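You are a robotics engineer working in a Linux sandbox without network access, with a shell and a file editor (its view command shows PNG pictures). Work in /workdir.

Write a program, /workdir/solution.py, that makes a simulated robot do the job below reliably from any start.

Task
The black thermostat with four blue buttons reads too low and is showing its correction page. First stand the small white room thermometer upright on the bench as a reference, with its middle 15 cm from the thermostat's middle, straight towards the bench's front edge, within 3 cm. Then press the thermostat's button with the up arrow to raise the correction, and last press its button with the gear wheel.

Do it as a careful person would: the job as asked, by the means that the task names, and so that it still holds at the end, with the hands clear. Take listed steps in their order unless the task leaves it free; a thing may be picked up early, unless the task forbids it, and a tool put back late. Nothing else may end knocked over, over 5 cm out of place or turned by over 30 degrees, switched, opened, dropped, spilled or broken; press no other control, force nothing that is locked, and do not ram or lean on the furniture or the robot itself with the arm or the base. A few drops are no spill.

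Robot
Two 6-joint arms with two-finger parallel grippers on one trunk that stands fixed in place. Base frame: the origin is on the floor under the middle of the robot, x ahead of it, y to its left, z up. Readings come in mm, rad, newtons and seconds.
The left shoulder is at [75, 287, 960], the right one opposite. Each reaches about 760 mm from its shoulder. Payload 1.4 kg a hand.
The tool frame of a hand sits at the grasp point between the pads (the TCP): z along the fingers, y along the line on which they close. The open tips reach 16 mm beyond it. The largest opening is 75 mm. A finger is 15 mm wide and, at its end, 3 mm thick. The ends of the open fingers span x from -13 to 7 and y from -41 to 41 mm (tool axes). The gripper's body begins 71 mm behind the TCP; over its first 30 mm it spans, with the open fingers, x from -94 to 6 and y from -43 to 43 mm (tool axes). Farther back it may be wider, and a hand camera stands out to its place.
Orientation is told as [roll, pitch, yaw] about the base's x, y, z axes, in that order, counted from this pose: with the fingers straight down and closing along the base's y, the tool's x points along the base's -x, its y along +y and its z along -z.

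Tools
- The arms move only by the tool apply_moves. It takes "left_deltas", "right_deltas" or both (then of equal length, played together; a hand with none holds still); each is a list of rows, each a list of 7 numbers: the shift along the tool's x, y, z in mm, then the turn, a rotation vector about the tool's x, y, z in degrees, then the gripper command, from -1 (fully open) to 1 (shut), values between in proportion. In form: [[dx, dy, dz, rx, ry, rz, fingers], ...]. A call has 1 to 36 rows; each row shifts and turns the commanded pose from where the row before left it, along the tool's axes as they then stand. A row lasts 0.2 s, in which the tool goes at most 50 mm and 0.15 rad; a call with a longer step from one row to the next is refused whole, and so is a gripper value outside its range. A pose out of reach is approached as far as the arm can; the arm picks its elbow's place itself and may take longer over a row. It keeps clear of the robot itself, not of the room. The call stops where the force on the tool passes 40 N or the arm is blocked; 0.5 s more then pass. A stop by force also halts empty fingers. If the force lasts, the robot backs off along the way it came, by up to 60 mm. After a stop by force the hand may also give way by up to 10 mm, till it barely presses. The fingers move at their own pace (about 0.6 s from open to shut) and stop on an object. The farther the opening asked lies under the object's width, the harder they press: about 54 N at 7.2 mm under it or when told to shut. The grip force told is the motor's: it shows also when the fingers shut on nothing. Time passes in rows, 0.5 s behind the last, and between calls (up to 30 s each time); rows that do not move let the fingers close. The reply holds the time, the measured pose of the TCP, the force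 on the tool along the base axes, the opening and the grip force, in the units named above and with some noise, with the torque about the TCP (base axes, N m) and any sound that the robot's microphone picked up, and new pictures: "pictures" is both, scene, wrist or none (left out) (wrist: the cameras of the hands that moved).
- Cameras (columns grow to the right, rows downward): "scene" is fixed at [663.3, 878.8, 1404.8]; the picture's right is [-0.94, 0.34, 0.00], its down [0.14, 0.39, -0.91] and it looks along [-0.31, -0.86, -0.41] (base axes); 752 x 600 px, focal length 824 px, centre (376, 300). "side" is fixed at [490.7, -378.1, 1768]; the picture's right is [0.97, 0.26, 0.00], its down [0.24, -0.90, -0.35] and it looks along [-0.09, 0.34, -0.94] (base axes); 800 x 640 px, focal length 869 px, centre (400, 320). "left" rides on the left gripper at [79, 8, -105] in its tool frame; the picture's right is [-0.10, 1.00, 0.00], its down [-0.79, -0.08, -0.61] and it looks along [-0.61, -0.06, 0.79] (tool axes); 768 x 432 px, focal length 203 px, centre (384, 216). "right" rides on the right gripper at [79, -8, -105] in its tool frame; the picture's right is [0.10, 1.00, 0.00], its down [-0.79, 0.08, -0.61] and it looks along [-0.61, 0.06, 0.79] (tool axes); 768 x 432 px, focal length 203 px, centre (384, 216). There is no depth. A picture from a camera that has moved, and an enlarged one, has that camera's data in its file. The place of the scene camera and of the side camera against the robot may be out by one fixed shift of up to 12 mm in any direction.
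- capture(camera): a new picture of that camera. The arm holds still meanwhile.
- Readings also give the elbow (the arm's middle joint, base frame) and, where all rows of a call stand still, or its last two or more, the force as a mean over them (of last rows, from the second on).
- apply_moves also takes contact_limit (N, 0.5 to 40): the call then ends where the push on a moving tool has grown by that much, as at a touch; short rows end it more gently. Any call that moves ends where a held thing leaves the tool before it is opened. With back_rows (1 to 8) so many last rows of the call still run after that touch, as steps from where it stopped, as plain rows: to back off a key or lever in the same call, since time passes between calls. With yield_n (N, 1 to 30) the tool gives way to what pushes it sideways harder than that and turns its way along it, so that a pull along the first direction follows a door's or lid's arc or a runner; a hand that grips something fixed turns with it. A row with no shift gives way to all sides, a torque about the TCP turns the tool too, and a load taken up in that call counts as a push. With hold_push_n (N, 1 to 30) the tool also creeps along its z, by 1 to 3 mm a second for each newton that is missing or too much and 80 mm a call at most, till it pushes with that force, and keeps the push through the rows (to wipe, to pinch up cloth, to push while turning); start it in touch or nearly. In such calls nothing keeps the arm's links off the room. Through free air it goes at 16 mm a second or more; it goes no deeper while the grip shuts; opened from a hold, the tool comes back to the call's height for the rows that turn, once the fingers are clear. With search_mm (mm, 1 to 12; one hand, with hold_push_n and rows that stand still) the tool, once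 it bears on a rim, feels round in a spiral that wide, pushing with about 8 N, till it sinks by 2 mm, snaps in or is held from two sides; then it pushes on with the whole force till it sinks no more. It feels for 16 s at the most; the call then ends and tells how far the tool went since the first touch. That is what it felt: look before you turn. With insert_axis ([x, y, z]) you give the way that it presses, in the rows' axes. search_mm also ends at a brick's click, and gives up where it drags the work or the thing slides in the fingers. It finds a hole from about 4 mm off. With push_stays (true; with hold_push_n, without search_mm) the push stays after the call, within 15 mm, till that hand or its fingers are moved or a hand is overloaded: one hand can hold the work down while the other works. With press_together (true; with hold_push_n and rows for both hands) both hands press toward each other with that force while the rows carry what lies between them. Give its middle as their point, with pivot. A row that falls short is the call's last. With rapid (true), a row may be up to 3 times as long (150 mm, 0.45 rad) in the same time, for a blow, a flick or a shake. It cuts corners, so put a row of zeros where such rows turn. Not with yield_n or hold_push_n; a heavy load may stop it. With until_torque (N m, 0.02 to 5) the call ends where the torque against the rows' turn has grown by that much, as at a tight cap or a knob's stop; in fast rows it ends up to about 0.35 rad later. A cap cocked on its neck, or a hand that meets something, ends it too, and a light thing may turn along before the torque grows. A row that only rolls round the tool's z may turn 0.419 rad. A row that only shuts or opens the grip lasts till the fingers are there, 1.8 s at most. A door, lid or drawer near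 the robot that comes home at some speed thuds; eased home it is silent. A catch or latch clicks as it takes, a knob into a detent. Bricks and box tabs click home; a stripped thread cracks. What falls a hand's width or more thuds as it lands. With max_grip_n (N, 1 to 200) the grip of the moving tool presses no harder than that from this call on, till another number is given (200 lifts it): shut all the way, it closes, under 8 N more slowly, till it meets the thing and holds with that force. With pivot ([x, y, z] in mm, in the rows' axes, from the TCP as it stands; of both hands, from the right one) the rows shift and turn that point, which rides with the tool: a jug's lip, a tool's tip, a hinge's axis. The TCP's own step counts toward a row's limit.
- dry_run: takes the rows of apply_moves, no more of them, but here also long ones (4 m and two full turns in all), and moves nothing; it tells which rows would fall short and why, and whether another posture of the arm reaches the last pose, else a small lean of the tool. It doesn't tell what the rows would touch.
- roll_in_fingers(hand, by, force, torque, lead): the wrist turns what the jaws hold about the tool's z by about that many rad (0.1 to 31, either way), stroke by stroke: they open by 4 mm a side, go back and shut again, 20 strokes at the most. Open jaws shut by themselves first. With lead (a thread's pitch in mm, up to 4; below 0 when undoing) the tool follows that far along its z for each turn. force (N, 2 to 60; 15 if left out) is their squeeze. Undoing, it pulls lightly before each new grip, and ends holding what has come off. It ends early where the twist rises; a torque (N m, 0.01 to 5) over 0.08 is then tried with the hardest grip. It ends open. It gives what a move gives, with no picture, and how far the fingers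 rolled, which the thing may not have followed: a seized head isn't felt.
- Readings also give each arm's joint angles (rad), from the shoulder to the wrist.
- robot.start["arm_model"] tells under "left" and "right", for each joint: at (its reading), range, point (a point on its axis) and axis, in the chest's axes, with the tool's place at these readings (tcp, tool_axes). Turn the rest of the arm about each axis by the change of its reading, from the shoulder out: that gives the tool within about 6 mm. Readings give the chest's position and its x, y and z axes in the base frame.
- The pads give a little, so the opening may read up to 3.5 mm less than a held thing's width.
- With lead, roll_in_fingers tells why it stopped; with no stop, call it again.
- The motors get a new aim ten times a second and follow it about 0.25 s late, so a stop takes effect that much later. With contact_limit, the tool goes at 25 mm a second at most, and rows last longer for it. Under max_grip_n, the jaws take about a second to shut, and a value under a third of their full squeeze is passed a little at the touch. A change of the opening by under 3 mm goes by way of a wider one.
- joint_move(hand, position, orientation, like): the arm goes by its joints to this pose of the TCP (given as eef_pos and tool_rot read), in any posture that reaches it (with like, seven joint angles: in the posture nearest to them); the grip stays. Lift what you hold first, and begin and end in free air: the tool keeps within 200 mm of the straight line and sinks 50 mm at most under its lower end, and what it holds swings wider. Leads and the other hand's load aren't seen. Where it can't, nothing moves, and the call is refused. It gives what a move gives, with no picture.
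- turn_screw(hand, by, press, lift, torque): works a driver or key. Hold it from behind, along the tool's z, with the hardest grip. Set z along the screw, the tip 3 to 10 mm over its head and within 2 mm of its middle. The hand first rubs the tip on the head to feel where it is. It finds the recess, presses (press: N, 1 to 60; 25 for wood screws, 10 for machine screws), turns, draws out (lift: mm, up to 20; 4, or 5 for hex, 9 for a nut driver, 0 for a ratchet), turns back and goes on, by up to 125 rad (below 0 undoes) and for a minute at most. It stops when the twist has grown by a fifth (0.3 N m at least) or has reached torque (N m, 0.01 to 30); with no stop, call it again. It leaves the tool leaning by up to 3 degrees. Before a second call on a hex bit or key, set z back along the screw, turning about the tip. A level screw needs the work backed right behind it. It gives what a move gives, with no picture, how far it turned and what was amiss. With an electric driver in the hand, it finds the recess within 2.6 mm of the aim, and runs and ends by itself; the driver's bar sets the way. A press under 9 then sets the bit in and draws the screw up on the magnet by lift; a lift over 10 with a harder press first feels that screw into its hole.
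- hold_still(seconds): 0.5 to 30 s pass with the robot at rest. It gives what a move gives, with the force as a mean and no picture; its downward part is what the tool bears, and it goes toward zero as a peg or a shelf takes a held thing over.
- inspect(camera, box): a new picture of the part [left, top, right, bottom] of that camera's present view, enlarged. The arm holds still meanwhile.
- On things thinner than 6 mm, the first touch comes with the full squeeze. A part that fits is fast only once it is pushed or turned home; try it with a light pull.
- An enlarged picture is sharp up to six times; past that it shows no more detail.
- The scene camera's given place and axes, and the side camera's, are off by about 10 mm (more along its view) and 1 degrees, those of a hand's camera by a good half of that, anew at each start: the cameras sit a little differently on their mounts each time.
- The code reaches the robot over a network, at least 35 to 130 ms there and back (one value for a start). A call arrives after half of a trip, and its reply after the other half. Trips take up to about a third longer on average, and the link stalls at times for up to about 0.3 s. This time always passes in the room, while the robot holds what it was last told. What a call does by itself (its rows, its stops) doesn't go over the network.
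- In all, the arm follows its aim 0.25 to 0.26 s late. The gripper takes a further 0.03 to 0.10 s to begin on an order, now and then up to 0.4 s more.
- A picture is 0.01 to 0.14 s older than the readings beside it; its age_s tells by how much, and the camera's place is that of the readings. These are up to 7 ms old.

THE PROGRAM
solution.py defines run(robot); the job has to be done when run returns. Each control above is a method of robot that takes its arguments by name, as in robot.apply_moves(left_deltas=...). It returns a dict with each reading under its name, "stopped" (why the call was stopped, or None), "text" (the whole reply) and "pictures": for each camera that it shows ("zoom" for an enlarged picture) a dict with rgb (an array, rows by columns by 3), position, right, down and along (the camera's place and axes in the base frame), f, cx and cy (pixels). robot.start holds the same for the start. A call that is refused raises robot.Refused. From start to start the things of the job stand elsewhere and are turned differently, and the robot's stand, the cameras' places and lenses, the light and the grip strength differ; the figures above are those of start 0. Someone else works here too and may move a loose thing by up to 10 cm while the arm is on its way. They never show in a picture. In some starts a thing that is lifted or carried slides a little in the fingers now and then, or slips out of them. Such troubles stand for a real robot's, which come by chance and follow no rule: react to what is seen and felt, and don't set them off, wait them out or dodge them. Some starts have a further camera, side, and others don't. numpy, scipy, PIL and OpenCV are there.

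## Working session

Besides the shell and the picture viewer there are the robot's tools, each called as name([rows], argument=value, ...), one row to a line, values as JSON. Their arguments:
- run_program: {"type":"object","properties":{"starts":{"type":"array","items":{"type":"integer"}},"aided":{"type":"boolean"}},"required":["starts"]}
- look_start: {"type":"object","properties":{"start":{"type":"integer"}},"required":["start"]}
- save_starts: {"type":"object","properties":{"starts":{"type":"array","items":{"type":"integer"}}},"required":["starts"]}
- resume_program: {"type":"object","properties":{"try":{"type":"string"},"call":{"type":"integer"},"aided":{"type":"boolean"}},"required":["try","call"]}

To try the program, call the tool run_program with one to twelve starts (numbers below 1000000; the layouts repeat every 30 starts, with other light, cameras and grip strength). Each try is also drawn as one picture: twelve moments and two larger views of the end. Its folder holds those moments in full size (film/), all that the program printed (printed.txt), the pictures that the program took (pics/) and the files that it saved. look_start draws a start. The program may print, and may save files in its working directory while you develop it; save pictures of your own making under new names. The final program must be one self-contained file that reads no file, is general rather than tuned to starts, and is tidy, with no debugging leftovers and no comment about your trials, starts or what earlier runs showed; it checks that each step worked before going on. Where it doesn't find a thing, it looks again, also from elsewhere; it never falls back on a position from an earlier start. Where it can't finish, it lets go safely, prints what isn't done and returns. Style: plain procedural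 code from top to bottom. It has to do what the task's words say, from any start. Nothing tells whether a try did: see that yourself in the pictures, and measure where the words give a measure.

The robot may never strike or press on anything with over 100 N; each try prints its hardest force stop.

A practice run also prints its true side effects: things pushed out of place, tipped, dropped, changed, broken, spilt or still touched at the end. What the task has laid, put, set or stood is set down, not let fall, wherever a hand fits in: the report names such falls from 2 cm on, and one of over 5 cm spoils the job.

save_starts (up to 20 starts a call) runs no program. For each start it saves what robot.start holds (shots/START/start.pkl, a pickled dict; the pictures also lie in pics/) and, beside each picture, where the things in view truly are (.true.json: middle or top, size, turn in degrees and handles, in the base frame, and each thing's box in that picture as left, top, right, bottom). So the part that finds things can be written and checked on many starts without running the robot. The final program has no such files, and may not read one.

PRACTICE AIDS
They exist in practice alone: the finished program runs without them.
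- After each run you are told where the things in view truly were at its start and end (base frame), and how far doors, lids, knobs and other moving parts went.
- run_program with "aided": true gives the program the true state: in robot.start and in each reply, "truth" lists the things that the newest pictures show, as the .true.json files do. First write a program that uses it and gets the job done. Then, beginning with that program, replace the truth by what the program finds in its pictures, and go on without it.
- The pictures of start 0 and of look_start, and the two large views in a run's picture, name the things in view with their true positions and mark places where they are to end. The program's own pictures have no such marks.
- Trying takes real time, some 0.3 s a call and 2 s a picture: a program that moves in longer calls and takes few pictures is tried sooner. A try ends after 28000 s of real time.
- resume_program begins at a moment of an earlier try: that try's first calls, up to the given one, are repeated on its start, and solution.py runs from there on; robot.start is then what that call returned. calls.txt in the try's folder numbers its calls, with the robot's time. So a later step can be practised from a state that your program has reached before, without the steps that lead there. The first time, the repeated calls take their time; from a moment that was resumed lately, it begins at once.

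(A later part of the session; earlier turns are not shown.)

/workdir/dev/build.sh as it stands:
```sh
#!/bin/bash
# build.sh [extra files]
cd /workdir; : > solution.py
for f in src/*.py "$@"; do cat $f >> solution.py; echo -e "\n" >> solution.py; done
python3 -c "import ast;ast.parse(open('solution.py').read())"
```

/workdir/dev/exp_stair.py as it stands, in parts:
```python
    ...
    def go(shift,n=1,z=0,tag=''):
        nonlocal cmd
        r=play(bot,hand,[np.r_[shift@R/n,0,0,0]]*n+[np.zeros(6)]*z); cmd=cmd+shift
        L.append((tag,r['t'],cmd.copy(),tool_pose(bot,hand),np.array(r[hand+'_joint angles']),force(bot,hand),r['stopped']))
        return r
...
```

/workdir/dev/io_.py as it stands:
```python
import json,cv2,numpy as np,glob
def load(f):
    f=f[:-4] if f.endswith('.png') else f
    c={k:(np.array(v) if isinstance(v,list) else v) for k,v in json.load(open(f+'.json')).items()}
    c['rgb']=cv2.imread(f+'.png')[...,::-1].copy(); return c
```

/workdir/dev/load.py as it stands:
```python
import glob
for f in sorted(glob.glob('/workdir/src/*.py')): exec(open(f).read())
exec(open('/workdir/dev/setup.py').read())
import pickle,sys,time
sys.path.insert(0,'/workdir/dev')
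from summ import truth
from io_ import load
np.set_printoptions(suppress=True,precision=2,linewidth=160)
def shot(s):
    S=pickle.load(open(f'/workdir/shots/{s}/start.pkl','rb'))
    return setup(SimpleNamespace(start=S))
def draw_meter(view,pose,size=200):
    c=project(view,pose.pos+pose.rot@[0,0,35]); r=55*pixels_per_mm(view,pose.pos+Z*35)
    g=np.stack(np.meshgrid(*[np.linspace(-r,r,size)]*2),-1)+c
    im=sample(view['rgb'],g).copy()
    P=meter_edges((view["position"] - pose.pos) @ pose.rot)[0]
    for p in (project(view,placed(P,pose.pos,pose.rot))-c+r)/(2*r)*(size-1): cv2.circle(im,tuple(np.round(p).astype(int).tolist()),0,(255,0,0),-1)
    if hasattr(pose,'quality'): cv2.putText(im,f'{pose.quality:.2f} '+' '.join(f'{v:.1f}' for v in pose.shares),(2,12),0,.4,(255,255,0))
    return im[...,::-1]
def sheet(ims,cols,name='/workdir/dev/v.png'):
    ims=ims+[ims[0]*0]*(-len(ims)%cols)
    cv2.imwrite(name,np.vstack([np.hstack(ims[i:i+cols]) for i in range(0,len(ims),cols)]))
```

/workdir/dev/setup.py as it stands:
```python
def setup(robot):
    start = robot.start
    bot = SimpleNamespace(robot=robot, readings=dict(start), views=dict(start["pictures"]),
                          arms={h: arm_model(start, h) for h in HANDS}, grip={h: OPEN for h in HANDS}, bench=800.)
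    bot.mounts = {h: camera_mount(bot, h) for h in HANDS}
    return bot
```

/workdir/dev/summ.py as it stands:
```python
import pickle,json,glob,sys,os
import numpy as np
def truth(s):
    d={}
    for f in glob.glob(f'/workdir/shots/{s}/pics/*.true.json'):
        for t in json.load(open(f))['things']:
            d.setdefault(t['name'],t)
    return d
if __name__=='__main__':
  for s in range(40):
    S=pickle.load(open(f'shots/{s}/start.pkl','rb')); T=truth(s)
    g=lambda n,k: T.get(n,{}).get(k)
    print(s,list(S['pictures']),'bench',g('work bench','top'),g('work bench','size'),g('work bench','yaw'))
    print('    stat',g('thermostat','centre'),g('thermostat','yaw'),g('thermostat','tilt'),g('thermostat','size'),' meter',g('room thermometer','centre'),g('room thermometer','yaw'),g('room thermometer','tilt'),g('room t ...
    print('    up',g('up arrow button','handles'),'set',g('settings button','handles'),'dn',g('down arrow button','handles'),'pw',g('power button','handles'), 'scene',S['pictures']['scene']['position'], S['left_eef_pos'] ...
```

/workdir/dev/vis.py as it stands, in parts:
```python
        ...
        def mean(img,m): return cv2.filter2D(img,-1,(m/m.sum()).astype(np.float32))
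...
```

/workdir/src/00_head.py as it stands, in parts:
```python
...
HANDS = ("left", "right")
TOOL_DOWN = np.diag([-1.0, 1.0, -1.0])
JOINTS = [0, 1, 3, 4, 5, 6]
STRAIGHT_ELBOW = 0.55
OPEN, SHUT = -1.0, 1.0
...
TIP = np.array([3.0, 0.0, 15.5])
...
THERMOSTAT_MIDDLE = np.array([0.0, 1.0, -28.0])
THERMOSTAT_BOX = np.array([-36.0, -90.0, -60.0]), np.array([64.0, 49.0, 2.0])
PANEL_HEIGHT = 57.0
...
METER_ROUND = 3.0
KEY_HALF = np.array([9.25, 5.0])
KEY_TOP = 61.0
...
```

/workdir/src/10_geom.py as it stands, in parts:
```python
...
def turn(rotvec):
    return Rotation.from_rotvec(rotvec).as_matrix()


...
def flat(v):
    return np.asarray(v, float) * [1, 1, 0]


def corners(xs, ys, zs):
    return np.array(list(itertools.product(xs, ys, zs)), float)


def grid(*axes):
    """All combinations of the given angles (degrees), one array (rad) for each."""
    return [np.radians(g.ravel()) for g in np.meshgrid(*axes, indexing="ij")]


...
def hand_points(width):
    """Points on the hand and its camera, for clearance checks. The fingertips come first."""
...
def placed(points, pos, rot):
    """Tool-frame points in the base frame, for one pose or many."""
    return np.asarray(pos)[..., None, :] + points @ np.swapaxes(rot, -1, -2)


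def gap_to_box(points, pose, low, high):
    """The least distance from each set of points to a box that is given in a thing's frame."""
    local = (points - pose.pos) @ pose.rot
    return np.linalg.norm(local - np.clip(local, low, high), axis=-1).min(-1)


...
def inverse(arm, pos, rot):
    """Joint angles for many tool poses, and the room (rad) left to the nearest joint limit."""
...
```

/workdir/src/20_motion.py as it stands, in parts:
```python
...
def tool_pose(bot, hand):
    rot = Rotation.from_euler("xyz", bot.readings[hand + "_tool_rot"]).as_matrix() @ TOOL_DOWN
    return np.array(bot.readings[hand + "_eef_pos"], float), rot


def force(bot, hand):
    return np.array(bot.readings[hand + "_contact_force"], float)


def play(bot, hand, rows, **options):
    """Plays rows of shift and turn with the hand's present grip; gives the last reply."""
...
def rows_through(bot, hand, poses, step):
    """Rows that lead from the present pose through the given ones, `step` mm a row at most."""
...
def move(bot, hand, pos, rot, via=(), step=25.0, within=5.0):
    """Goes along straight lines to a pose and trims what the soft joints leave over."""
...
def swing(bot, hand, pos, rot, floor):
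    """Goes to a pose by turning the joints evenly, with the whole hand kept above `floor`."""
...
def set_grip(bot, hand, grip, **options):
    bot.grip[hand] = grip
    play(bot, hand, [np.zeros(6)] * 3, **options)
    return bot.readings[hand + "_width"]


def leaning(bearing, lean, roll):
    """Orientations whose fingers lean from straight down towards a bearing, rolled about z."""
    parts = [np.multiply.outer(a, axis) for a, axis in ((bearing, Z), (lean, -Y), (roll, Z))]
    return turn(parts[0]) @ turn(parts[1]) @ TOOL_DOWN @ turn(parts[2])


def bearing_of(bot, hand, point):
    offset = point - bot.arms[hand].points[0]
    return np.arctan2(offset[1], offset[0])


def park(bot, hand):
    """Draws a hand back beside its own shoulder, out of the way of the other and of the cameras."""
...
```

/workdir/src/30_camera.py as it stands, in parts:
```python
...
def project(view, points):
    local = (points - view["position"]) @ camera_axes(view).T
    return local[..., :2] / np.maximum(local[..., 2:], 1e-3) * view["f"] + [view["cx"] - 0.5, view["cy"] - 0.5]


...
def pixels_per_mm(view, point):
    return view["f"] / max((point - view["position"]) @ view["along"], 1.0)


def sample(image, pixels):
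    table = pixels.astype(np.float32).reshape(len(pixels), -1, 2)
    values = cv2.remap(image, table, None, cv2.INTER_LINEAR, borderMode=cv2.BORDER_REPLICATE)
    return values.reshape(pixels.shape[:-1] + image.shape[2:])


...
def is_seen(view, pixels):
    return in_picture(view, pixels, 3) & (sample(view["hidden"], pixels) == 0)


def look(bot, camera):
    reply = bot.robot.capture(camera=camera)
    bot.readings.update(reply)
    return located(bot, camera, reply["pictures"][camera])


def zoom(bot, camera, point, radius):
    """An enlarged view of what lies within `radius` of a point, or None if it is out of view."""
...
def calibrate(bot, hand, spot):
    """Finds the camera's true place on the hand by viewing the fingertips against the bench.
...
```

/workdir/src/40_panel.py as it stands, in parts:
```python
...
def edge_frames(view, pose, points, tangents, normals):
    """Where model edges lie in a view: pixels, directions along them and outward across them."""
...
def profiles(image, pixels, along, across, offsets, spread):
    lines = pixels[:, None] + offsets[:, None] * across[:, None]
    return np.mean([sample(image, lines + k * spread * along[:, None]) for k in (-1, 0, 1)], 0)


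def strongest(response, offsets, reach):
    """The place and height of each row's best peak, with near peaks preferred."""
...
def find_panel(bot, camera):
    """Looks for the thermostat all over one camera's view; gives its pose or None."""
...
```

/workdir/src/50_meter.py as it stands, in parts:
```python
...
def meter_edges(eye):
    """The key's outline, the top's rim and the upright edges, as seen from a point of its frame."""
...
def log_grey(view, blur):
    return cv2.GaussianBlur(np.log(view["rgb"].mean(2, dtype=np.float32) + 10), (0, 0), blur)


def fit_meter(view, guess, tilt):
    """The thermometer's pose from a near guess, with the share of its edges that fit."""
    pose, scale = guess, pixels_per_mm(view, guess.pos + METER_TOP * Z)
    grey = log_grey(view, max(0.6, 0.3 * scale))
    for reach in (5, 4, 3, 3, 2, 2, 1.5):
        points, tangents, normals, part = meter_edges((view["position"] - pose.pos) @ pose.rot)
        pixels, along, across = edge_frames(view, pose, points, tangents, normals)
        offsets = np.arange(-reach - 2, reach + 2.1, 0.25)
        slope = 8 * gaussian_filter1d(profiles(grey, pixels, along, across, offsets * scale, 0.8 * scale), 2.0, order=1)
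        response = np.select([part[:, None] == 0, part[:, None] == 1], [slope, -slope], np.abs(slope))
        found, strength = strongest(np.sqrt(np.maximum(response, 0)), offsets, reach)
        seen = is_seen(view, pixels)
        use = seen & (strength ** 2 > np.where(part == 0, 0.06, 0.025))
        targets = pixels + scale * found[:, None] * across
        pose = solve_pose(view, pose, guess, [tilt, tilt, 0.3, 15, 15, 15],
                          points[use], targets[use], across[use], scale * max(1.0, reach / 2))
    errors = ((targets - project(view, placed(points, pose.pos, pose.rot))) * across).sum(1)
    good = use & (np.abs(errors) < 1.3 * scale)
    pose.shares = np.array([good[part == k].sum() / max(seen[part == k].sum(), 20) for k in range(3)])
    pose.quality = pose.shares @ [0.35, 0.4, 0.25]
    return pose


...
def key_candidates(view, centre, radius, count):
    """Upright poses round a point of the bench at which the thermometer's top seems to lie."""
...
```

View /workdir/dev/v.png

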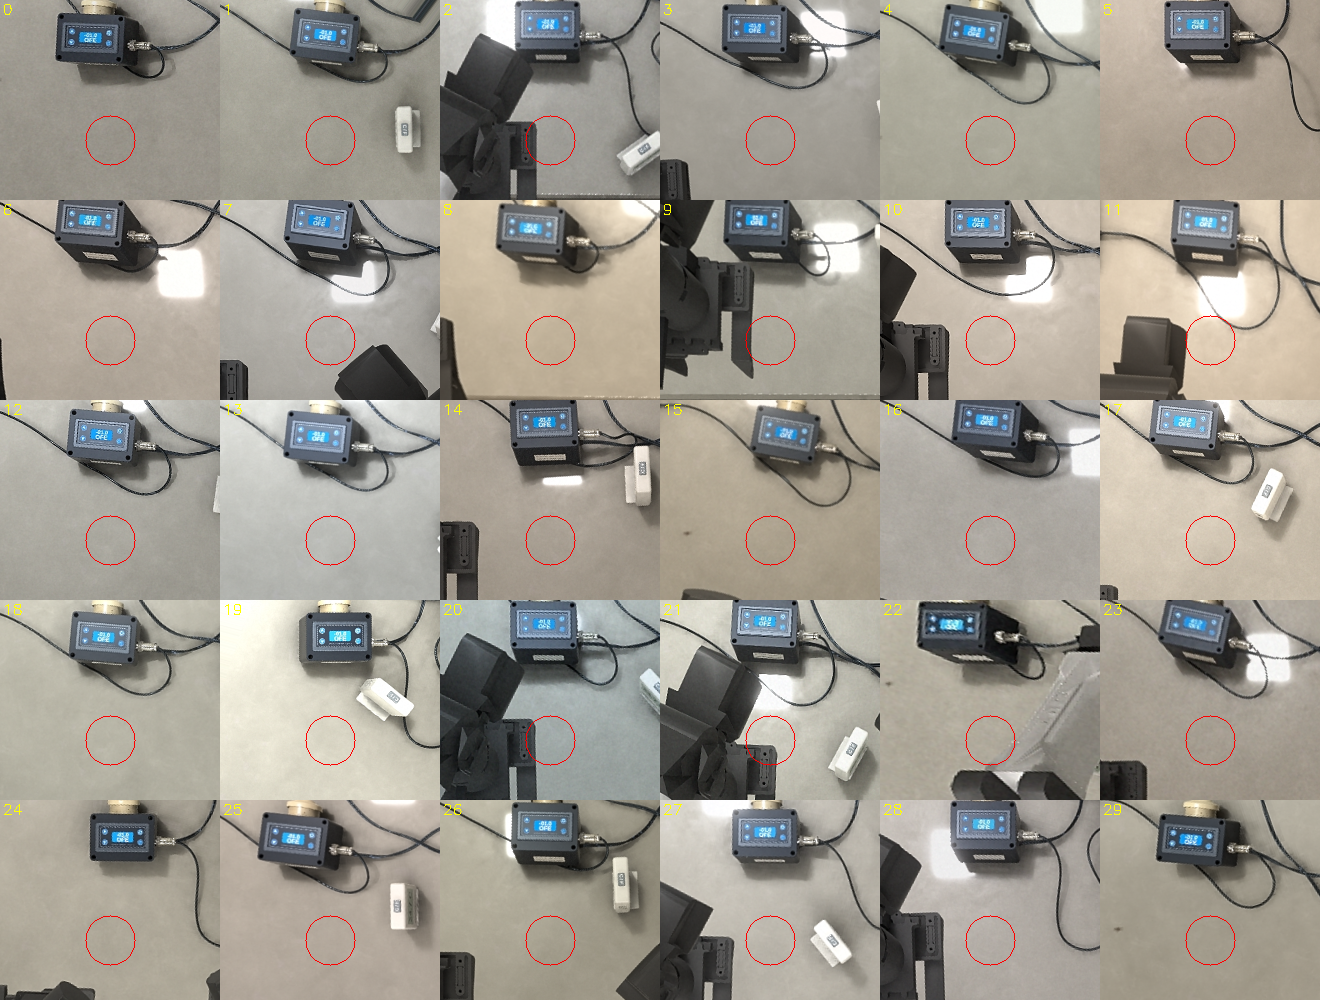

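```bash
cd /workdir; sed -i 's/^STRAIGHT_ELBOW = 0.55/STRAIGHT_ELBOW = 0.7/' src/00_head.py
cat >> src/00_head.py <<'E'
GRIP_HEIGHT = 36.0
GRIP_FORCE = 25.0
CARRY_HEIGHT = 24.0
TO_GOAL = -150.0 * X
E
cat >> src/50_meter.py <<'E'


def find_meter(bot, camera, centre, radius):
    """The pose of the upright thermometer within `radius` of a point of the bench, or None."""
    tilt = 0.06 if camera in HANDS else 0.02
    view = look(bot, camera) if radius > 60 else zoom(bot, camera, centre + 45 * Z, radius + 35)
    for guess in [] if view is None else key_candidates(view, centre, radius, 3):
        close = zoom(bot, camera, guess.pos + 40 * Z, 55) if radius > 60 else view
        if close is not None:
            pose = fit_meter(close, fit_meter(close, guess, tilt), tilt)
            note("  meter", camera, round(guess.score, 2), pose.shares, pose.pos, Rotation.from_matrix(pose.rot).as_euler("xyz", degrees=True))  # DEBUG
            dump(close, pose, guess)  # DEBUG
            if pose.quality > 0.6 and pose.quality + guess.score > 1.45 and pose.rot[2, 2] > 0.97:
                return pose
    return None
E
cat > src/55_survey.py <<'E'
# ---------------------------------------------------------------- looking round

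def heading(pose):
    return np.arctan2(pose.rot[1, 0], pose.rot[0, 0])


def goal_of(panel):
    """The point of the bench where the thermometer is to stand."""
    return flat(panel.pos + panel.rot @ THERMOSTAT_MIDDLE) + TO_GOAL + Z * (panel.pos[2] - PANEL_HEIGHT)


def bring_into_view(bot, hand, points, distance):
    """Holds the hand so that its camera looks steeply at the points, past the open fingers."""
    centre, mount = points.mean(0), bot.mounts[hand]
    bearing, lean, roll, aside = grid(range(-45, 46, 15), range(0, 51, 10), range(-60, 61, 30), (5, 15, 25))
    rots = leaning(bearing + bearing_of(bot, hand, centre), lean, roll)
    sights = np.einsum("nij,nj->ni", rots, np.stack([-np.sin(aside), 0 * aside, np.cos(aside)], 1))
    eyes = centre - distance * sights
    pos = eyes - rots @ mount.pos
    ways = (points - eyes[:, None]) @ rots
    passing = mount.pos + ways * (TIP[0] - mount.pos[0]) / np.minimum(ways[..., :1], -1e-3)
    free = (passing[..., 2] > 35) | ((np.abs(passing[..., 1]) < 28) & (passing[..., 2] > -45))
    free &= ways[..., 0] < 0.1 * ways[..., 2]
    low = placed(hand_points(75.0), pos, rots)[..., 2].min(1) < bot.bench + 100
    room = inverse(bot.arms[hand], pos, rots)[1]
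    score = 2 * free.mean(1) - sights[:, 2] + np.minimum(room, 0.3) - 0.1 * np.abs(roll) - 0.1 * np.abs(bearing)
    score[low | (room < 0.1)] = -np.inf
    best = score.argmax()
    note("  view", hand, free.mean(1)[best], sights[best], room[best], pos[best])  # DEBUG
    return np.isfinite(score[best]) and swing(bot, hand, pos[best], rots[best], bot.bench + 100)


def survey(bot, hand):
    """Views the thermostat and the place before it with a hand's camera; gives the panel or None."""
    points = np.vstack([placed(corners((-15, 15), (-33, 33), (0,)), bot.panel.pos, bot.panel.rot),
                        goal_of(bot.panel) + corners((-25, 25), (-25, 25), (0, 60))])
    for distance in (270, 340):
        if bring_into_view(bot, hand, points, distance):
            panel = find_panel(bot, hand)
            if panel is not None:
                return panel
    return None


def free_spot(view, goal):
    """The goal, shifted a little where a lead lies so near that the thermometer would rest on it."""
    steps = np.arange(-60, 61, 3.0)
    ground = goal + corners(steps, steps, (0,))
    pixels = project(view, ground + 3 * Z)
    grey, seen = sample(log_grey(view, 0.6), pixels), is_seen(view, pixels)
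    dark = ground[seen & (grey < np.percentile(grey, 60) - 0.8)]
    if not 0 < len(dark) < 300:
        return goal
    shifts = corners(steps[16:25], steps[16:25], (0,))
    clearance = np.linalg.norm(goal + shifts[:, None] - dark, axis=2).min(1)
    size = np.linalg.norm(shifts, axis=1)
    return goal + shifts[np.where(size < 13, np.minimum(clearance, 42) - 0.4 * size, -np.inf).argmax()]
E
cat > src/60_carry.py <<'E'
# ---------------------------------------------------------------- carrying

def route_for(start, goal, panel):
    """Points along a low way for the gripped thermometer that keeps clear of the thermostat."""
    beside = panel.pos[1] + 190 * np.sign(start[1] - panel.pos[1])
    start_gap = gap_to_box(start[None], panel, *THERMOSTAT_BOX)
    for bends in ([], [(goal[0], start[1])], [(start[0], beside), (goal[0], beside)]):
        knots = np.array([start[:2], *bends, goal[:2]])
        lengths = np.r_[0, np.cumsum(np.linalg.norm(np.diff(knots, axis=0), axis=1) + 1e-6)]
        marks = np.linspace(0, lengths[-1], max(7, int(lengths[-1] / 45) + 2))
        route = np.stack([*(np.interp(marks, lengths, k) for k in knots.T), np.linspace(start[2], goal[2], len(marks))], 1)
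        if gap_to_box(route, panel, *THERMOSTAT_BOX) > min(55, start_gap - 3):
            break
    return route


def carry_plan(bot, meter, goal, panel, favoured):
    """The hand, its hold across the thermometer's thickness and the turn on the way, or None."""
    route = route_for(meter.pos + GRIP_HEIGHT * Z, goal + GRIP_HEIGHT * Z, panel)
    flip, tilt, spin = grid((0, 180), range(-40, 51, 10), range(-165, 166, 15))
    holds = turn(np.outer(flip, Z)) @ turn(np.outer(tilt, -Y)) @ TOOL_DOWN
    last = len(route) - 1
    stations = [(0, 0, 75), (0, 60, 75), (last, 0, 75), (last, 60, 75)] + [(k, CARRY_HEIGHT, 22) for k in range(1, last)]
    plans = []
    for hand in HANDS:
        room, gap = np.full(len(holds), 0.4), np.full(len(holds), 35.0)
        for k, lift, width in stations:
            left = np.flatnonzero((room > 0.1) & (gap > 8))
            if not len(left):
                break
            rots = turn(np.outer(heading(meter) + spin[left] * k / last, Z)) @ holds[left]
            pos = np.tile(route[k] + lift * Z, (len(left), 1))
            points = placed(hand_points(width), pos, rots)
            above = points[:, 8:, 2].min(1) - (route[k, 2] - GRIP_HEIGHT) - 12
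            gap[left] = np.min([gap[left], above, gap_to_box(points, panel, *THERMOSTAT_BOX)], 0)
            room[left] = np.minimum(room[left], inverse(bot.arms[hand], pos, rots)[1])
        score = 2.5 * room + gap / 60 - np.abs(tilt) - 0.15 * np.abs(spin) + 0.5 * (hand == favoured)
        score[(room <= 0.1) | (gap <= 8)] = -np.inf
        best = score.argmax()
        note("  carry", hand, score[best].round(2), np.degrees([tilt[best], spin[best]]), room[best].round(2), gap[best].round())  # DEBUG
        if np.isfinite(score[best]):
            plans.append(SimpleNamespace(score=score[best], hand=hand, hold=holds[best], spin=spin[best], goal=goal))
    return max(plans, key=lambda plan: plan.score, default=None)


def rise(bot, hand, height):
    pos, rot = tool_pose(bot, hand)
    return move(bot, hand, pos + height * Z, rot, step=12.0, within=8.0)


def reach_round(bot, hand, meter, hold):
    """Lowers the open fingers round the thermometer, looking on the way; gives its pose or None."""
    yaw = heading(meter)
    swing(bot, hand, meter.pos + (GRIP_HEIGHT + 85) * Z, turn(Z * yaw) @ hold, bot.bench + 95)
    for height in (45, 0, 0, 0, 0):
        seen = find_meter(bot, hand, meter.pos, 45)
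        if seen is None:
            return None
        twist = (heading(seen) - yaw + np.pi / 2) % np.pi - np.pi / 2
        if abs(twist) > 0.3:
            return None
        meter, yaw = seen, yaw + twist
        grip = meter.pos + meter.rot @ (GRIP_HEIGHT * Z)
        pos = tool_pose(bot, hand)[0]
        off = (grip - pos) @ turn(Z * yaw)
        note("  round", height, off, np.degrees(twist).round(1))  # DEBUG
        if (np.abs(off) < [7, 2.5, 6]).all() and abs(twist) < 0.08:
            return meter
        if pos[2] < grip[2] + 40 and abs(off[1]) > 20:
            return None
        above = np.array([*grip[:2], max(pos[2], grip[2] + height)]), turn(Z * yaw) @ hold
        if not move(bot, hand, grip + height * Z, above[1], via=[above], step=10.0, within=3.0):
            return None
    return meter if (np.abs(off) < [12, 6, 10]).all() else None


def is_holding(bot, hand):
    return 15 < bot.readings[hand + "_width"] < 28


def set_down(bot, hand, spot, rot):
    """Lowers the held thermometer in small steps until the bench stops it."""
    stalls = 0
    for _ in range(30):
        pos, now_rot = tool_pose(bot, hand)
        shift = np.clip(0.5 * flat(spot - pos), -2, 2) * (pos[2] > spot[2] + 10) - 3 * Z
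        reply = play(bot, hand, [np.r_[shift @ now_rot, 0, 0, 0], np.zeros(6)])
        sunk = pos[2] - tool_pose(bot, hand)[0][2]
        stalls = stalls + 1 if sunk < 1.0 else 0
        note("   down", (tool_pose(bot, hand)[0] - spot), sunk.round(1), force(bot, hand))  # DEBUG
        if reply["stopped"] or not is_holding(bot, hand) or pos[2] < spot[2] - 20:
            return
        if stalls >= (3 if pos[2] < spot[2] + 12 else 6):
            return


def carry(bot, plan, meter, panel):
    """Grips the thermometer that the fingers are round, takes it to the plan's goal and lets go."""
    hand = plan.hand
    set_grip(bot, hand, SHUT, max_grip_n=GRIP_FORCE)
    play(bot, hand, [np.zeros(6)] * 4)
    note("  gripped", bot.readings[hand + "_width"], bot.readings[hand + "_grasp_force"])  # DEBUG
    pos, rot = tool_pose(bot, hand)
    spot = plan.goal + turn(Z * plan.spin) @ (pos - meter.pos)
    route = route_for(pos, spot, panel)
    for point, share in zip(route, np.linspace(0, 1, len(route))):
        if not is_holding(bot, hand):
            break
        pose = point + CARRY_HEIGHT * Z, turn(Z * plan.spin * share) @ rot
        reply = play(bot, hand, rows_through(bot, hand, [pose], 14.0) + [np.zeros(6)])
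        if share in (0, 1) and not reply["stopped"]:
            move(bot, hand, *pose, step=8.0)
        note("  way", tool_pose(bot, hand)[0] - point, bot.readings[hand + "_width"], reply["stopped"])  # DEBUG
        if reply["stopped"]:
            break
    if is_holding(bot, hand):
        pos, rot = tool_pose(bot, hand)
        set_down(bot, hand, spot if share == 1 else flat(pos) + point[2] * Z, rot)
    set_grip(bot, hand, OPEN)
    rise(bot, hand, 70)
E
cat > src/05_debug.py <<'E'
import pickle  # DEBUG
np.set_printoptions(suppress=True, precision=2, linewidth=200)  # DEBUG
def note(*words): print(*words, file=open("log.txt", "a"))  # DEBUG
def dump(*things): pickle.dump(things, open("dump.pkl", "ab"))  # DEBUG
E
sed -i 's/^\( *\)print(\(.*\))  # DEBUG/\1note(\2)  # DEBUG/' src/30_camera.py src/40_panel.py src/70_press.py
cat > dev/exp_pick.py <<'E'
def ang(p): return Rotation.from_matrix(p.rot).as_euler("xyz", degrees=True)
def run(robot):
    bot=setup(robot)
    fixed={}
    for cam in ('scene','side'):
        p=find_panel(bot,cam)
        if p is not None: bot.panel=p; bot.bench=p.pos[2]-PANEL_HEIGHT; note('PANEL',cam,p.pos,ang(p),'goal',goal_of(p))
        m=find_meter(bot,cam,np.array([550,0,bot.bench]),420)
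        if m is not None: meter=m
    plan=carry_plan(bot,meter,goal_of(bot.panel),bot.panel,None)
    hand=plan.hand
    park(bot,'right' if hand=='left' else 'left')
    note('cal',calibrate(bot,hand,goal_of(bot.panel)))
    bot.panel=p=survey(bot,hand); note('PANEL',hand,p.pos,ang(p),'goal',goal_of(p))
    bot.bench=p.pos[2]-PANEL_HEIGHT
    goal=free_spot(look(bot,hand),goal_of(p)); note('goal',goal)
    for i in range(3):
        bring_into_view(bot,hand,meter.pos+corners((-40,40),(-40,40),(0,60)),240)
        meter=find_meter(bot,hand,flat(meter.pos)+Z*bot.bench,160)
        plan=carry_plan(bot,meter,goal,bot.panel,hand); assert plan.hand==hand
        m=reach_round(bot,hand,meter,plan.hold)
        if m is not None: break
        rise(bot,hand,60)
    note('TCP',tool_pose(bot,hand)[0])
    carry(bot,plan,m,bot.panel)
    p=survey(bot,hand); note('PANEL',hand,p.pos,ang(p),'goal',goal_of(p))
    m=find_meter(bot,hand,goal_of(p),100)
    note('ERR hand',m.pos-goal_of(p))
    park(bot,hand)
    for cam in ('scene','side'):
        p=find_panel(bot,cam)
        if p is not None:
            m=find_meter(bot,cam,goal_of(p),100)
            note('ERR',cam,m and m.pos-goal_of(p))
E
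dev/build.sh dev/setup.py dev/exp_pick.py
```

```text
(no output)
```

run_program(starts=[0,13,19])

```text
start 0: the program crashed; ended at 92 s after 51 calls; force stops 0; side effects: none; picture: runs/009_start0/film.png
truly, at the start (base frame, mm): room thermometer middle [506.0, -264.0, 829.0], turned 129.0 degrees; work bench top [700.0, 50.0, 800.0], turned -90.0 degrees; up arrow button middle [569.0, 124.0, 859.0], slid to -0.0 (shut 0.0, open 1.0); settings button middle [567.0, 73.0, 857.0], slid to -0.0 (shut 0.0, open 1.0); down arrow button middle [553.0, 125.0, 860.0], slid to -0.0 (shut 0.0, open 1.0); power button middle [552.0, 73.0, 857.0], slid to -0.0 (shut 0.0, open 1.0); unit button middle [511.0, -260.0, 858.0], slid to -0.0 (shut 0.0, open 2.0); heater lock ring middle [551.0, 50.0, 834.0], turned to 0.0 degrees (shut 0.0, open 360.0); heater plug middle [551.0, 39.0, 833.0], turned 126.0 degrees; thermostat middle [558.0, 101.0, 832.0], turned -92.0 degrees; sensor housing middle [600.0, 101.0, 831.0], slid to 0.0 (shut 0.0, open 0.0); sensor cap middle [614.0, 101.0, 830.0], turned -92.0 degrees; heater lead middle [600.0, 147.0, 806.0]
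truly, at the end (base frame, mm): room thermometer middle [506.0, -264.0, 829.0], turned 129.0 degrees; work bench top [700.0, 50.0, 800.0], turned -90.0 degrees; up arrow button middle [569.0, 124.0, 859.0], slid to -0.0 (shut 0.0, open 1.0); settings button middle [567.0, 73.0, 857.0], slid to -0.0 (shut 0.0, open 1.0); unit button middle [511.0, -260.0, 858.0], slid to -0.0 (shut 0.0, open 2.0); fan plug middle [616.0, -236.0, 807.0], turned 11.0 degrees; fan lock ring middle [615.0, -225.0, 808.0], turned to 360.0 degrees (shut 0.0, open 360.0); fan lead middle [732.0, -432.0, 802.0]; heater plug middle [551.0, 39.0, 833.0], turned 126.0 degrees; heater lock ring middle [551.0, 50.0, 834.0], turned to 0.0 degrees (shut 0.0, open 360.0); power button middle [552.0, 73.0, 857.0], slid to -0.0 (shut 0.0, open 1.0); supply lead middle [674.0, 27.0, 807.0]; fan rotor middle [864.0, -349.0, 856.0], turned to -0.0 degrees (shut 0.0, open 360.0); pencil middle [680.0, -562.0, 804.0], turned -4.0 degrees; cooling fan middle [865.0, -350.0, 851.0], turned -140.0 degrees; thermostat middle [558.0, 101.0, 832.0], turned -92.0 degrees
truly, parts that move: up arrow button slides from 0 (shut) to 1 (open) mm: -0 at the start, -0 to -0 on the way, -0 at the end; settings button slides from 0 (shut) to 1 (open) mm: -0 at the start, -0 to -0 on the way, -0 at the end; down arrow button slides from 0 (shut) to 1 (open) mm: -0 at the start, -0 to -0 on the way, -0 at the end; power button slides from 0 (shut) to 1 (open) mm: -0 at the start, -0 to -0 on the way, -0 at the end; unit button slides from 0 (shut) to 2 (open) mm: -0 at the start, -0 to -0 on the way, -0 at the end; heater lock ring turns from 0 (shut) to 360 (open) degrees: 0 at the start, 0 to 0 on the way, 0 at the end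; sensor housing slides from 0 (shut) to 0 (open) mm: 0 at the start, 0 to 0 on the way, 0 at the end; output socket slides from 0 (shut) to 0 (open) mm: 0 at the start, 0 to 0 on the way, 0 at the end
Traceback (most recent call last):
  File "solution.py", line 1008, in run
    carry(bot,plan,m,bot.panel)
    ~~~~~^^^^^^^^^^^^^^^^^^^^^^
  File "solution.py", line 883, in carry
    spot = plan.goal + turn(Z * plan.spin) @ (pos - meter.pos)
                                                    ^^^^^^^^^
AttributeError: 'NoneType' object has no attribute 'pos'

start 13: the program crashed; ended at 32 s after 32 calls; force stops 0; side effects: none; picture: runs/009_start13/film.png
truly, at the start (base frame, mm): room thermometer middle [540.0, -119.0, 829.0], turned -50.0 degrees; work bench top [750.0, 50.0, 800.0], turned -90.0 degrees; up arrow button middle [694.0, 103.0, 857.0], slid to -0.0 (shut 0.0, open 1.0); settings button middle [689.0, 52.0, 856.0], slid to -0.0 (shut 0.0, open 1.0); unit button middle [535.0, -123.0, 858.0], slid to -0.0 (shut 0.0, open 2.0); power button middle [675.0, 53.0, 857.0], slid to -0.0 (shut 0.0, open 1.0); down arrow button middle [679.0, 105.0, 858.0], slid to -0.0 (shut 0.0, open 1.0)
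truly, at the end (base frame, mm): room thermometer middle [540.0, -119.0, 829.0], turned -50.0 degrees; work bench top [750.0, 50.0, 800.0], turned -90.0 degrees; up arrow button middle [694.0, 103.0, 857.0], slid to -0.0 (shut 0.0, open 1.0); settings button middle [689.0, 52.0, 856.0], slid to -0.0 (shut 0.0, open 1.0); unit button middle [535.0, -123.0, 858.0], slid to -0.0 (shut 0.0, open 2.0); heater plug middle [671.0, 18.0, 834.0], turned 148.0 degrees; heater lock ring middle [672.0, 29.0, 834.0], turned to 0.0 degrees (shut 0.0, open 360.0); output socket middle [672.0, 32.0, 834.0], slid to 0.0 (shut 0.0, open 0.0); power button middle [675.0, 53.0, 857.0], slid to -0.0 (shut 0.0, open 1.0); fan lock ring middle [665.0, -225.0, 808.0], turned to 360.0 degrees (shut 0.0, open 360.0); fan plug middle [666.0, -236.0, 807.0], turned 11.0 degrees; thermostat middle [683.0, 80.0, 830.0], turned -95.0 degrees; down arrow button middle [679.0, 105.0, 858.0], slid to -0.0 (shut 0.0, open 1.0); sensor housing middle [724.0, 77.0, 829.0], slid to 0.0 (shut 0.0, open 0.0); supply lead middle [750.0, 11.0, 807.0]; heater lead middle [675.0, 132.0, 806.0]
truly, parts that move: up arrow button slides from 0 (shut) to 1 (open) mm: -0 at the start, -0 to -0 on the way, -0 at the end; settings button slides from 0 (shut) to 1 (open) mm: -0 at the start, -0 to -0 on the way, -0 at the end; unit button slides from 0 (shut) to 2 (open) mm: -0 at the start, -0 to -0 on the way, -0 at the end; power button slides from 0 (shut) to 1 (open) mm: -0 at the start, -0 to -0 on the way, -0 at the end; down arrow button slides from 0 (shut) to 1 (open) mm: -0 at the start, -0 to -0 on the way, -0 at the end; heater lock ring turns from 0 (shut) to 360 (open) degrees: 0 at the start, 0 to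 0 on the way, 0 at the end; sensor housing slides from 0 (shut) to 0 (open) mm: 0 at the start, 0 to 0 on the way, 0 at the end; fan lock ring turns from 0 (shut) to 360 (open) degrees: 360 at the start, 360 to 360 on the way, 360 at the end
Traceback (most recent call last):
  File "solution.py", line 1003, in run
    plan=carry_plan(bot,meter,goal,bot.panel,hand); assert plan.hand==hand
                                                           ^^^^^^^^^^^^^^^
AssertionError

start 19: the program crashed; ended at 3 s after 8 calls; force stops 0; side effects: none; picture: runs/009_start19/film.png
truly, at the start (base frame, mm): room thermometer middle [547.0, -27.0, 829.0], turned 51.0 degrees; work bench top [700.0, 100.0, 800.0], turned -90.0 degrees; up arrow button middle [647.0, 70.0, 855.0], slid to -0.0 (shut 0.0, open 1.0); settings button middle [647.0, 18.0, 855.0], slid to -0.0 (shut 0.0, open 1.0); unit button middle [552.0, -31.0, 858.0], slid to -0.0 (shut 0.0, open 2.0); heater lead middle [558.0, -100.0, 817.0]; down arrow button middle [632.0, 70.0, 855.0], slid to -0.0 (shut 0.0, open 1.0); power button middle [632.0, 18.0, 855.0], slid to -0.0 (shut 0.0, open 1.0); thermostat middle [639.0, 45.0, 828.0], turned -90.0 degrees; heater plug middle [633.0, -18.0, 832.0], turned 93.0 degrees; fan lock ring middle [615.0, -175.0, 808.0], turned to 360.0 degrees (shut 0.0, open 360.0); heater lock ring middle [633.0, -7.0, 832.0], turned to 0.0 degrees (shut 0.0, open 360.0); fan plug middle [616.0, -185.0, 807.0], turned 8.0 degrees
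truly, at the end (base frame, mm): room thermometer middle [547.0, -27.0, 829.0], turned 51.0 degrees; work bench top [700.0, 100.0, 800.0], turned -90.0 degrees; up arrow button middle [647.0, 70.0, 855.0], slid to -0.0 (shut 0.0, open 1.0); settings button middle [647.0, 18.0, 855.0], slid to -0.0 (shut 0.0, open 1.0); unit button middle [552.0, -31.0, 858.0], slid to -0.0 (shut 0.0, open 2.0); heater lead middle [558.0, -100.0, 817.0]; down arrow button middle [632.0, 70.0, 855.0], slid to -0.0 (shut 0.0, open 1.0); power button middle [632.0, 18.0, 855.0], slid to -0.0 (shut 0.0, open 1.0); thermostat middle [639.0, 45.0, 828.0], turned -90.0 degrees; heater plug middle [633.0, -18.0, 832.0], turned 93.0 degrees; fan lock ring middle [615.0, -175.0, 808.0], turned to 360.0 degrees (shut 0.0, open 360.0); heater lock ring middle [633.0, -7.0, 832.0], turned to 0.0 degrees (shut 0.0, open 360.0); fan plug middle [616.0, -185.0, 807.0], turned 8.0 degrees
truly, parts that move: up arrow button slides from 0 (shut) to 1 (open) mm: -0 at the start, -0 to -0 on the way, -0 at the end; settings button slides from 0 (shut) to 1 (open) mm: -0 at the start, -0 to -0 on the way, -0 at the end; unit button slides from 0 (shut) to 2 (open) mm: -0 at the start, -0 to -0 on the way, -0 at the end; down arrow button slides from 0 (shut) to 1 (open) mm: -0 at the start, -0 to -0 on the way, -0 at the end; power button slides from 0 (shut) to 1 (open) mm: -0 at the start, -0 to -0 on the way, -0 at the end; fan lock ring turns from 0 (shut) to 360 (open) degrees: 360 at the start, 360 to 360 on the way, 360 at the end; heater lock ring turns from 0 (shut) to 360 (open) degrees: 0 at the start, 0 to 0 on the way, 0 at the end
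Traceback (most recent call last):
  File "solution.py", line 994, in run
    hand=plan.hand
         ^^^^^^^^^
AttributeError: 'NoneType' object has no attribute 'hand'
```

```bash
cd /workdir; for s in 0 13 19; do echo == $s; cat runs/009_start$s/log.txt; done
cat > dev/dumps.py <<'E'
exec(open('/workdir/dev/load.py').read())
def dumps(d):
    out=[]
    with open(d+'/dump.pkl','rb') as f:
        try:
            while True: out.append(pickle.load(f))
        except EOFError: pass
    return out
if __name__=='__main__':
    ims=[]
    for d in sys.argv[3:]: ims+=[draw_meter(v,p,int(sys.argv[2])) for v,p,g in dumps(d)]
    sheet(ims,int(sys.argv[1]))
E
python3 dev/dumps.py 5 270 runs/009_start{0,13,19}
```

```text
== 0
  panel 0.74
PANEL scene [572.4   81.16 841.9 ] [ 2.8   1.46 -1.45] goal [421.74  83.54 784.9 ]
  meter scene 0.92 [0.61 1.   0.8 ] [ 524.41 -280.97  781.34] [  2.04   1.99 129.21]
  panel 0.67
PANEL side [562.58  96.49 849.73] [ 3.46  2.55 -1.74] goal [411.42  99.21 792.73]
  meter side 0.93 [1.   1.   0.91] [ 512.02 -265.08  784.08] [  0.84   0.1  129.16]
  carry left -inf [ -40. -165.] -1.0 8.0
  carry right 0.71 [30. 75.] 0.4 26.0
  offset right [-6.49 -2.55  3.3 ] 0.09
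  offset right [-6.49 -2.55  3.3 ] 0.09
cal True
  view right 1.0 [ 0.25  0.51 -0.82] 0.32727764525113745 [406.76  70.07 996.14]
  panel 0.95
PANEL right [571.1  117.58 874.3 ] [ 1.92 -0.74  2.75] goal [421.36 119.53 817.3 ]
goal [421.36 119.53 817.3 ]
  view right 1.0 [ 0.42  0.03 -0.91] 0.26358802086707955 [ 498.48 -255.77  945.15]
  meter right 0.84 [1.   0.99 0.96] [ 517.59 -266.71  796.72] [  3.44   1.26 135.44]
  carry left -inf [ -40. -165.] -1.0 8.0
  carry right 1.06 [40. 60.] 0.4 25.0
  meter right 0.77 [0.84 1.   0.93] [ 503.   -265.39  806.5 ] [  4.38   1.76 134.66]
  round 45 [ 12.02   5.72 -72.32] -0.8
  meter right 0.39 [0.13 0.3  0.56] [ 506.38 -299.7   809.36] [ 4.79 -1.53 93.63]
  meter right 0.25 [0.53 0.51 0.49] [ 502.06 -239.05  800.81] [  6.81  -6.77 135.89]
  meter right 0.21 [0.95 0.92 0.97] [ 497.04 -257.41  807.76] [  3.96   0.53 137.01]
  view right 1.0 [ 0.28  0.24 -0.93] 0.320815214074605 [ 490.06 -254.71  955.35]
  meter right 0.58 [1. 1. 1.] [ 518.2  -260.11  797.6 ] [  3.84   1.96 135.1 ]
  carry left -inf [ -40. -165.] -1.0 8.0
  carry right 1.06 [40. 60.] 0.4 25.0
  meter right 0.41 [0.45 0.33 0.64] [ 548.55 -266.57  797.68] [ -0.35  -1.8  137.09]
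  meter right 0.4 [0.79 1.   1.  ] [ 508.94 -269.94  802.99] [  4.16   4.48 133.65]
  meter right 0.37 [0.37 0.41 0.38] [ 541.48 -247.35  795.58] [  5.16  -1.63 146.7 ]
  view right 1.0 [ 0.27  0.25 -0.93] 0.31412890228599033 [ 490.5  -248.5   956.24]
  meter right 0.69 [1. 1. 1.] [ 519.11 -259.76  798.15] [  3.77   1.85 135.1 ]
  carry left -inf [ -40. -165.] -1.0 8.0
  carry right 1.06 [40. 60.] 0.4 25.0
  meter right 0.42 [0.21 0.55 0.2 ] [ 543.49 -270.25  800.11] [ -2.09  -0.71 137.38]
  meter right 0.41 [0.79 1.   1.  ] [ 509.13 -269.97  803.29] [  4.21   4.45 133.55]
  meter right 0.4 [0.29 0.45 0.6 ] [ 547.2  -252.38  795.2 ] [  3.34   0.49 148.16]
TCP [ 517.6 -261.7  973.8]
  gripped 0.0 11.5
== 13
  panel 0.82
PANEL scene [704.73  77.42 857.83] [ 1.39  1.46 -6.17] goal [554.21  79.16 800.83]
  meter scene 0.77 [0.82 0.95 0.96] [ 552.56 -123.99  796.65] [ -1.39   0.5  127.56]
  panel 0.71
PANEL side [684.15  82.32 838.83] [ 2.31  2.5  -5.34] goal [533.13  84.55 781.83]
  meter side 0.99 [1. 1. 1.] [ 533.79 -122.    790.01] [  0.14  -0.08 129.53]
  carry left 0.24 [50.  0.] 0.35 14.0
  carry right 0.12 [50. 60.] 0.37 14.0
  offset left [-3.47 -0.49  1.05] 0.32
  offset left [-3.47 -0.49  1.05] 0.32
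cal True
  view left 1.0 [ 0.47 -0.27 -0.84] 0.536025953149605 [504.56  63.16 972.98]
  panel 0.99
PANEL left [681.55  72.61 862.61] [-4.06  1.12 -1.73] goal [530.97  71.64 805.61]
goal [530.97  71.64 805.61]
  view left 1.0 [ 0.61 -0.54 -0.57] 0.49189877998998344 [475.68 -80.34 926.33]
  meter left 0.73 [0.92 1.   0.64] [ 529.65 -140.61  817.07] [  5.41   4.7  133.86]
  carry left 0.34 [50.  0.] 0.19 14.0
  carry right 0.2 [50. 60.] 0.4 14.0
  meter left 0.94 [0.76 1.   1.  ] [ 529.37 -147.42  813.49] [  6.44   5.89 132.44]
  round 45 [  0.43   0.45 -89.43] -1.4
  meter left 0.38 [0.61 0.5  0.22] [ 557.52 -206.87  809.91] [ -1.74 -13.19 150.87]
  meter left 0.37 [0.63 0.46 0.43] [ 522.   -108.68  815.32] [ 1.6  -4.75 64.05]
  meter left 0.35 [0.34 0.67 0.51] [ 539.31 -166.63  816.17] [  2.33 -11.33 151.8 ]
  view left 1.0 [ 0.6  -0.56 -0.57] 0.3080599809375697 [472.63 -97.45 953.39]
  meter left 0.71 [0.79 1.   0.82] [ 545.61 -151.15  809.58] [  0.46   8.13 132.13]
  carry left -inf [ -40. -165.] -1.0 8.0
  carry right 0.2 [50. 60.] 0.4 14.0
== 19
  panel 0.97
PANEL scene [618.64  46.12 840.92] [ 0.6  -0.06 -0.66] goal [468.68  47.42 783.92]
  meter scene 0.93 [1.   1.   0.77] [537.77 -16.62 788.99] [ 0.48  0.39 51.53]
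  panel 0.93
PANEL side [635.17  49.85 840.77] [-0.13  0.56  0.09] goal [484.89  50.79 783.77]
  meter side 0.84 [1.  1.  0.8] [547.43 -26.04 782.43] [-0.35 -0.2  52.  ]
  carry left -inf [ -40. -165.] -1.0 0.0
  carry right -inf [ -40. -165.] -1.0 0.0
```

View /workdir/dev/v.png

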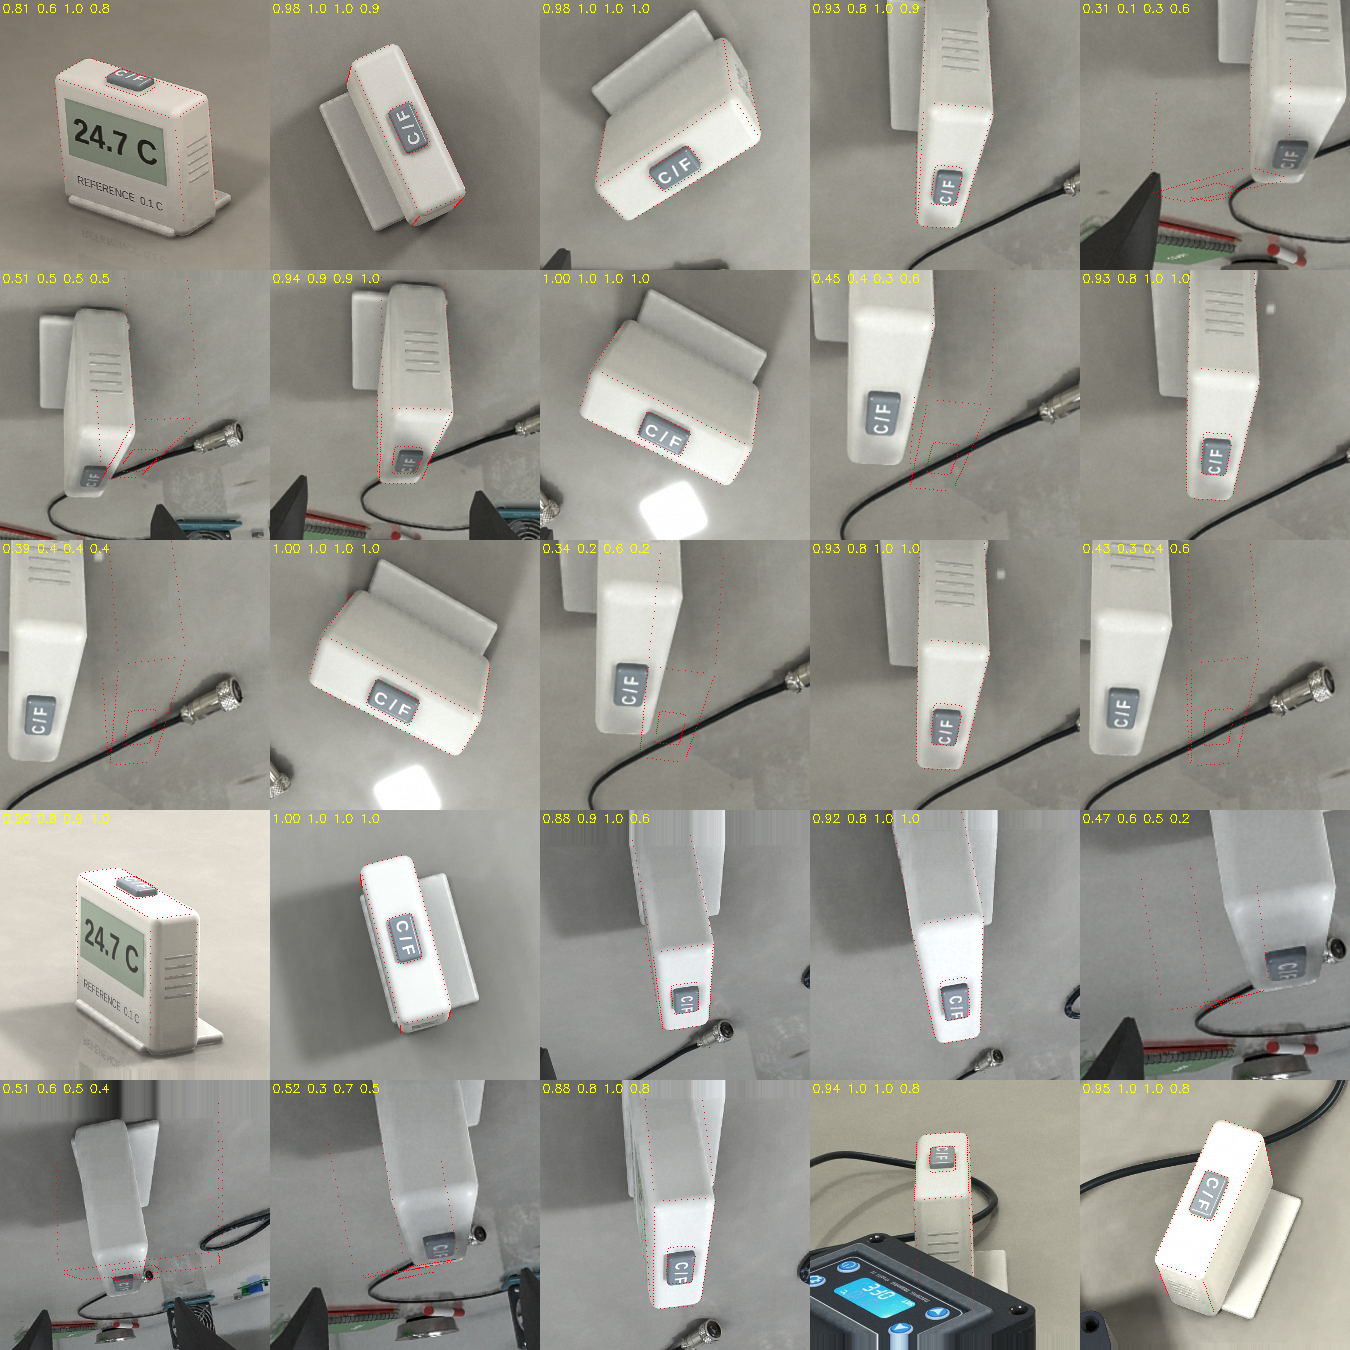

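```bash
cd /workdir; cat > /tmp/a.py <<'E'
exec(open('/workdir/dev/dumps.py').read().split("if __name__")[0])
T=truth(0); print(T['room thermometer'],T['unit button'])
D=[d for s in (0,13,19) for d in dumps(f'runs/009_start{s}') if d[1].quality>0.75]
def resid(v,p):
    scale=pixels_per_mm(v,p.pos+58*Z); grey=log_grey(v,max(.6,.3*scale))
    P,T,N,part=meter_edges((v['position']-p.pos)@p.rot)
    px,al,ac=edge_frames(v,p,P,T,N); off=np.arange(-4,4.1,.25)
    sl=8*gaussian_filter1d(profiles(grey,px,al,ac,off*scale,.8*scale),2.,order=1)
    r=np.select([part[:,None]==0,part[:,None]==1],[sl,-sl],abs(sl)); f,s=strongest(np.sqrt(np.maximum(r,0)),off,2)
    ok=is_seen(v,px)&(s**2>.03); return f[ok],part[ok]
def cost(x):
    global METER_HALF,METER_ROUND,KEY_HALF,KEY_TOP
    METER_HALF=np.array([33,x[0]]); METER_ROUND=x[1]; KEY_HALF=np.array(x[2:4]); KEY_TOP=x[4]
    c=[]
    for v,p,g in D:
        q=fit_meter(v,p,0.06); f,part=resid(v,q); c.append(np.minimum(abs(f),1.2).mean())
    return np.mean(c)
x=np.array([11,3,9.25,5,61.]); b=cost(x); print(b)
for step in (.5,.5,.25):
    for k in range(5):
        for s in (step,-step):
            while True:
                y=x.copy(); y[k]+=s; c=cost(y)
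                if c<b-1e-3 and y[1]>0: x,b=y,c
                else: break
    print(x,b)
cost(x); sheet([draw_meter(v,fit_meter(v,p,.06),330) for v,p,g in D[:12]],4)
E
python3 /tmp/a.py
```

```text
{'name': 'room thermometer', 'centre': [506.0, -264.0, 829.0], 'size': [66.0, 38.0, 58.0], 'yaw': 129.0, 'tilt': 0, 'foot_top_z': [800.0, 858.0], 'box': [414, 509, 470, 581]} {'name': 'unit button', 'centre': [511.0, -260.0, 858.0], 'handles': [[511.0, -260.0, 861.0]], 'moves': 'slides', 'axis': [0.0, 0.0, -1.0], 'now': -0.0, 'shut_open': [0.0, 2.0], 'box': [441, 532, 456, 551]}
0.3596323424321013
[11.    3.    9.25  5.   61.  ] 0.3596323424321013
[11.    3.    9.25  5.   61.  ] 0.3596323424321013
[10.75  3.    9.    5.   61.  ] 0.3526015292107517
```

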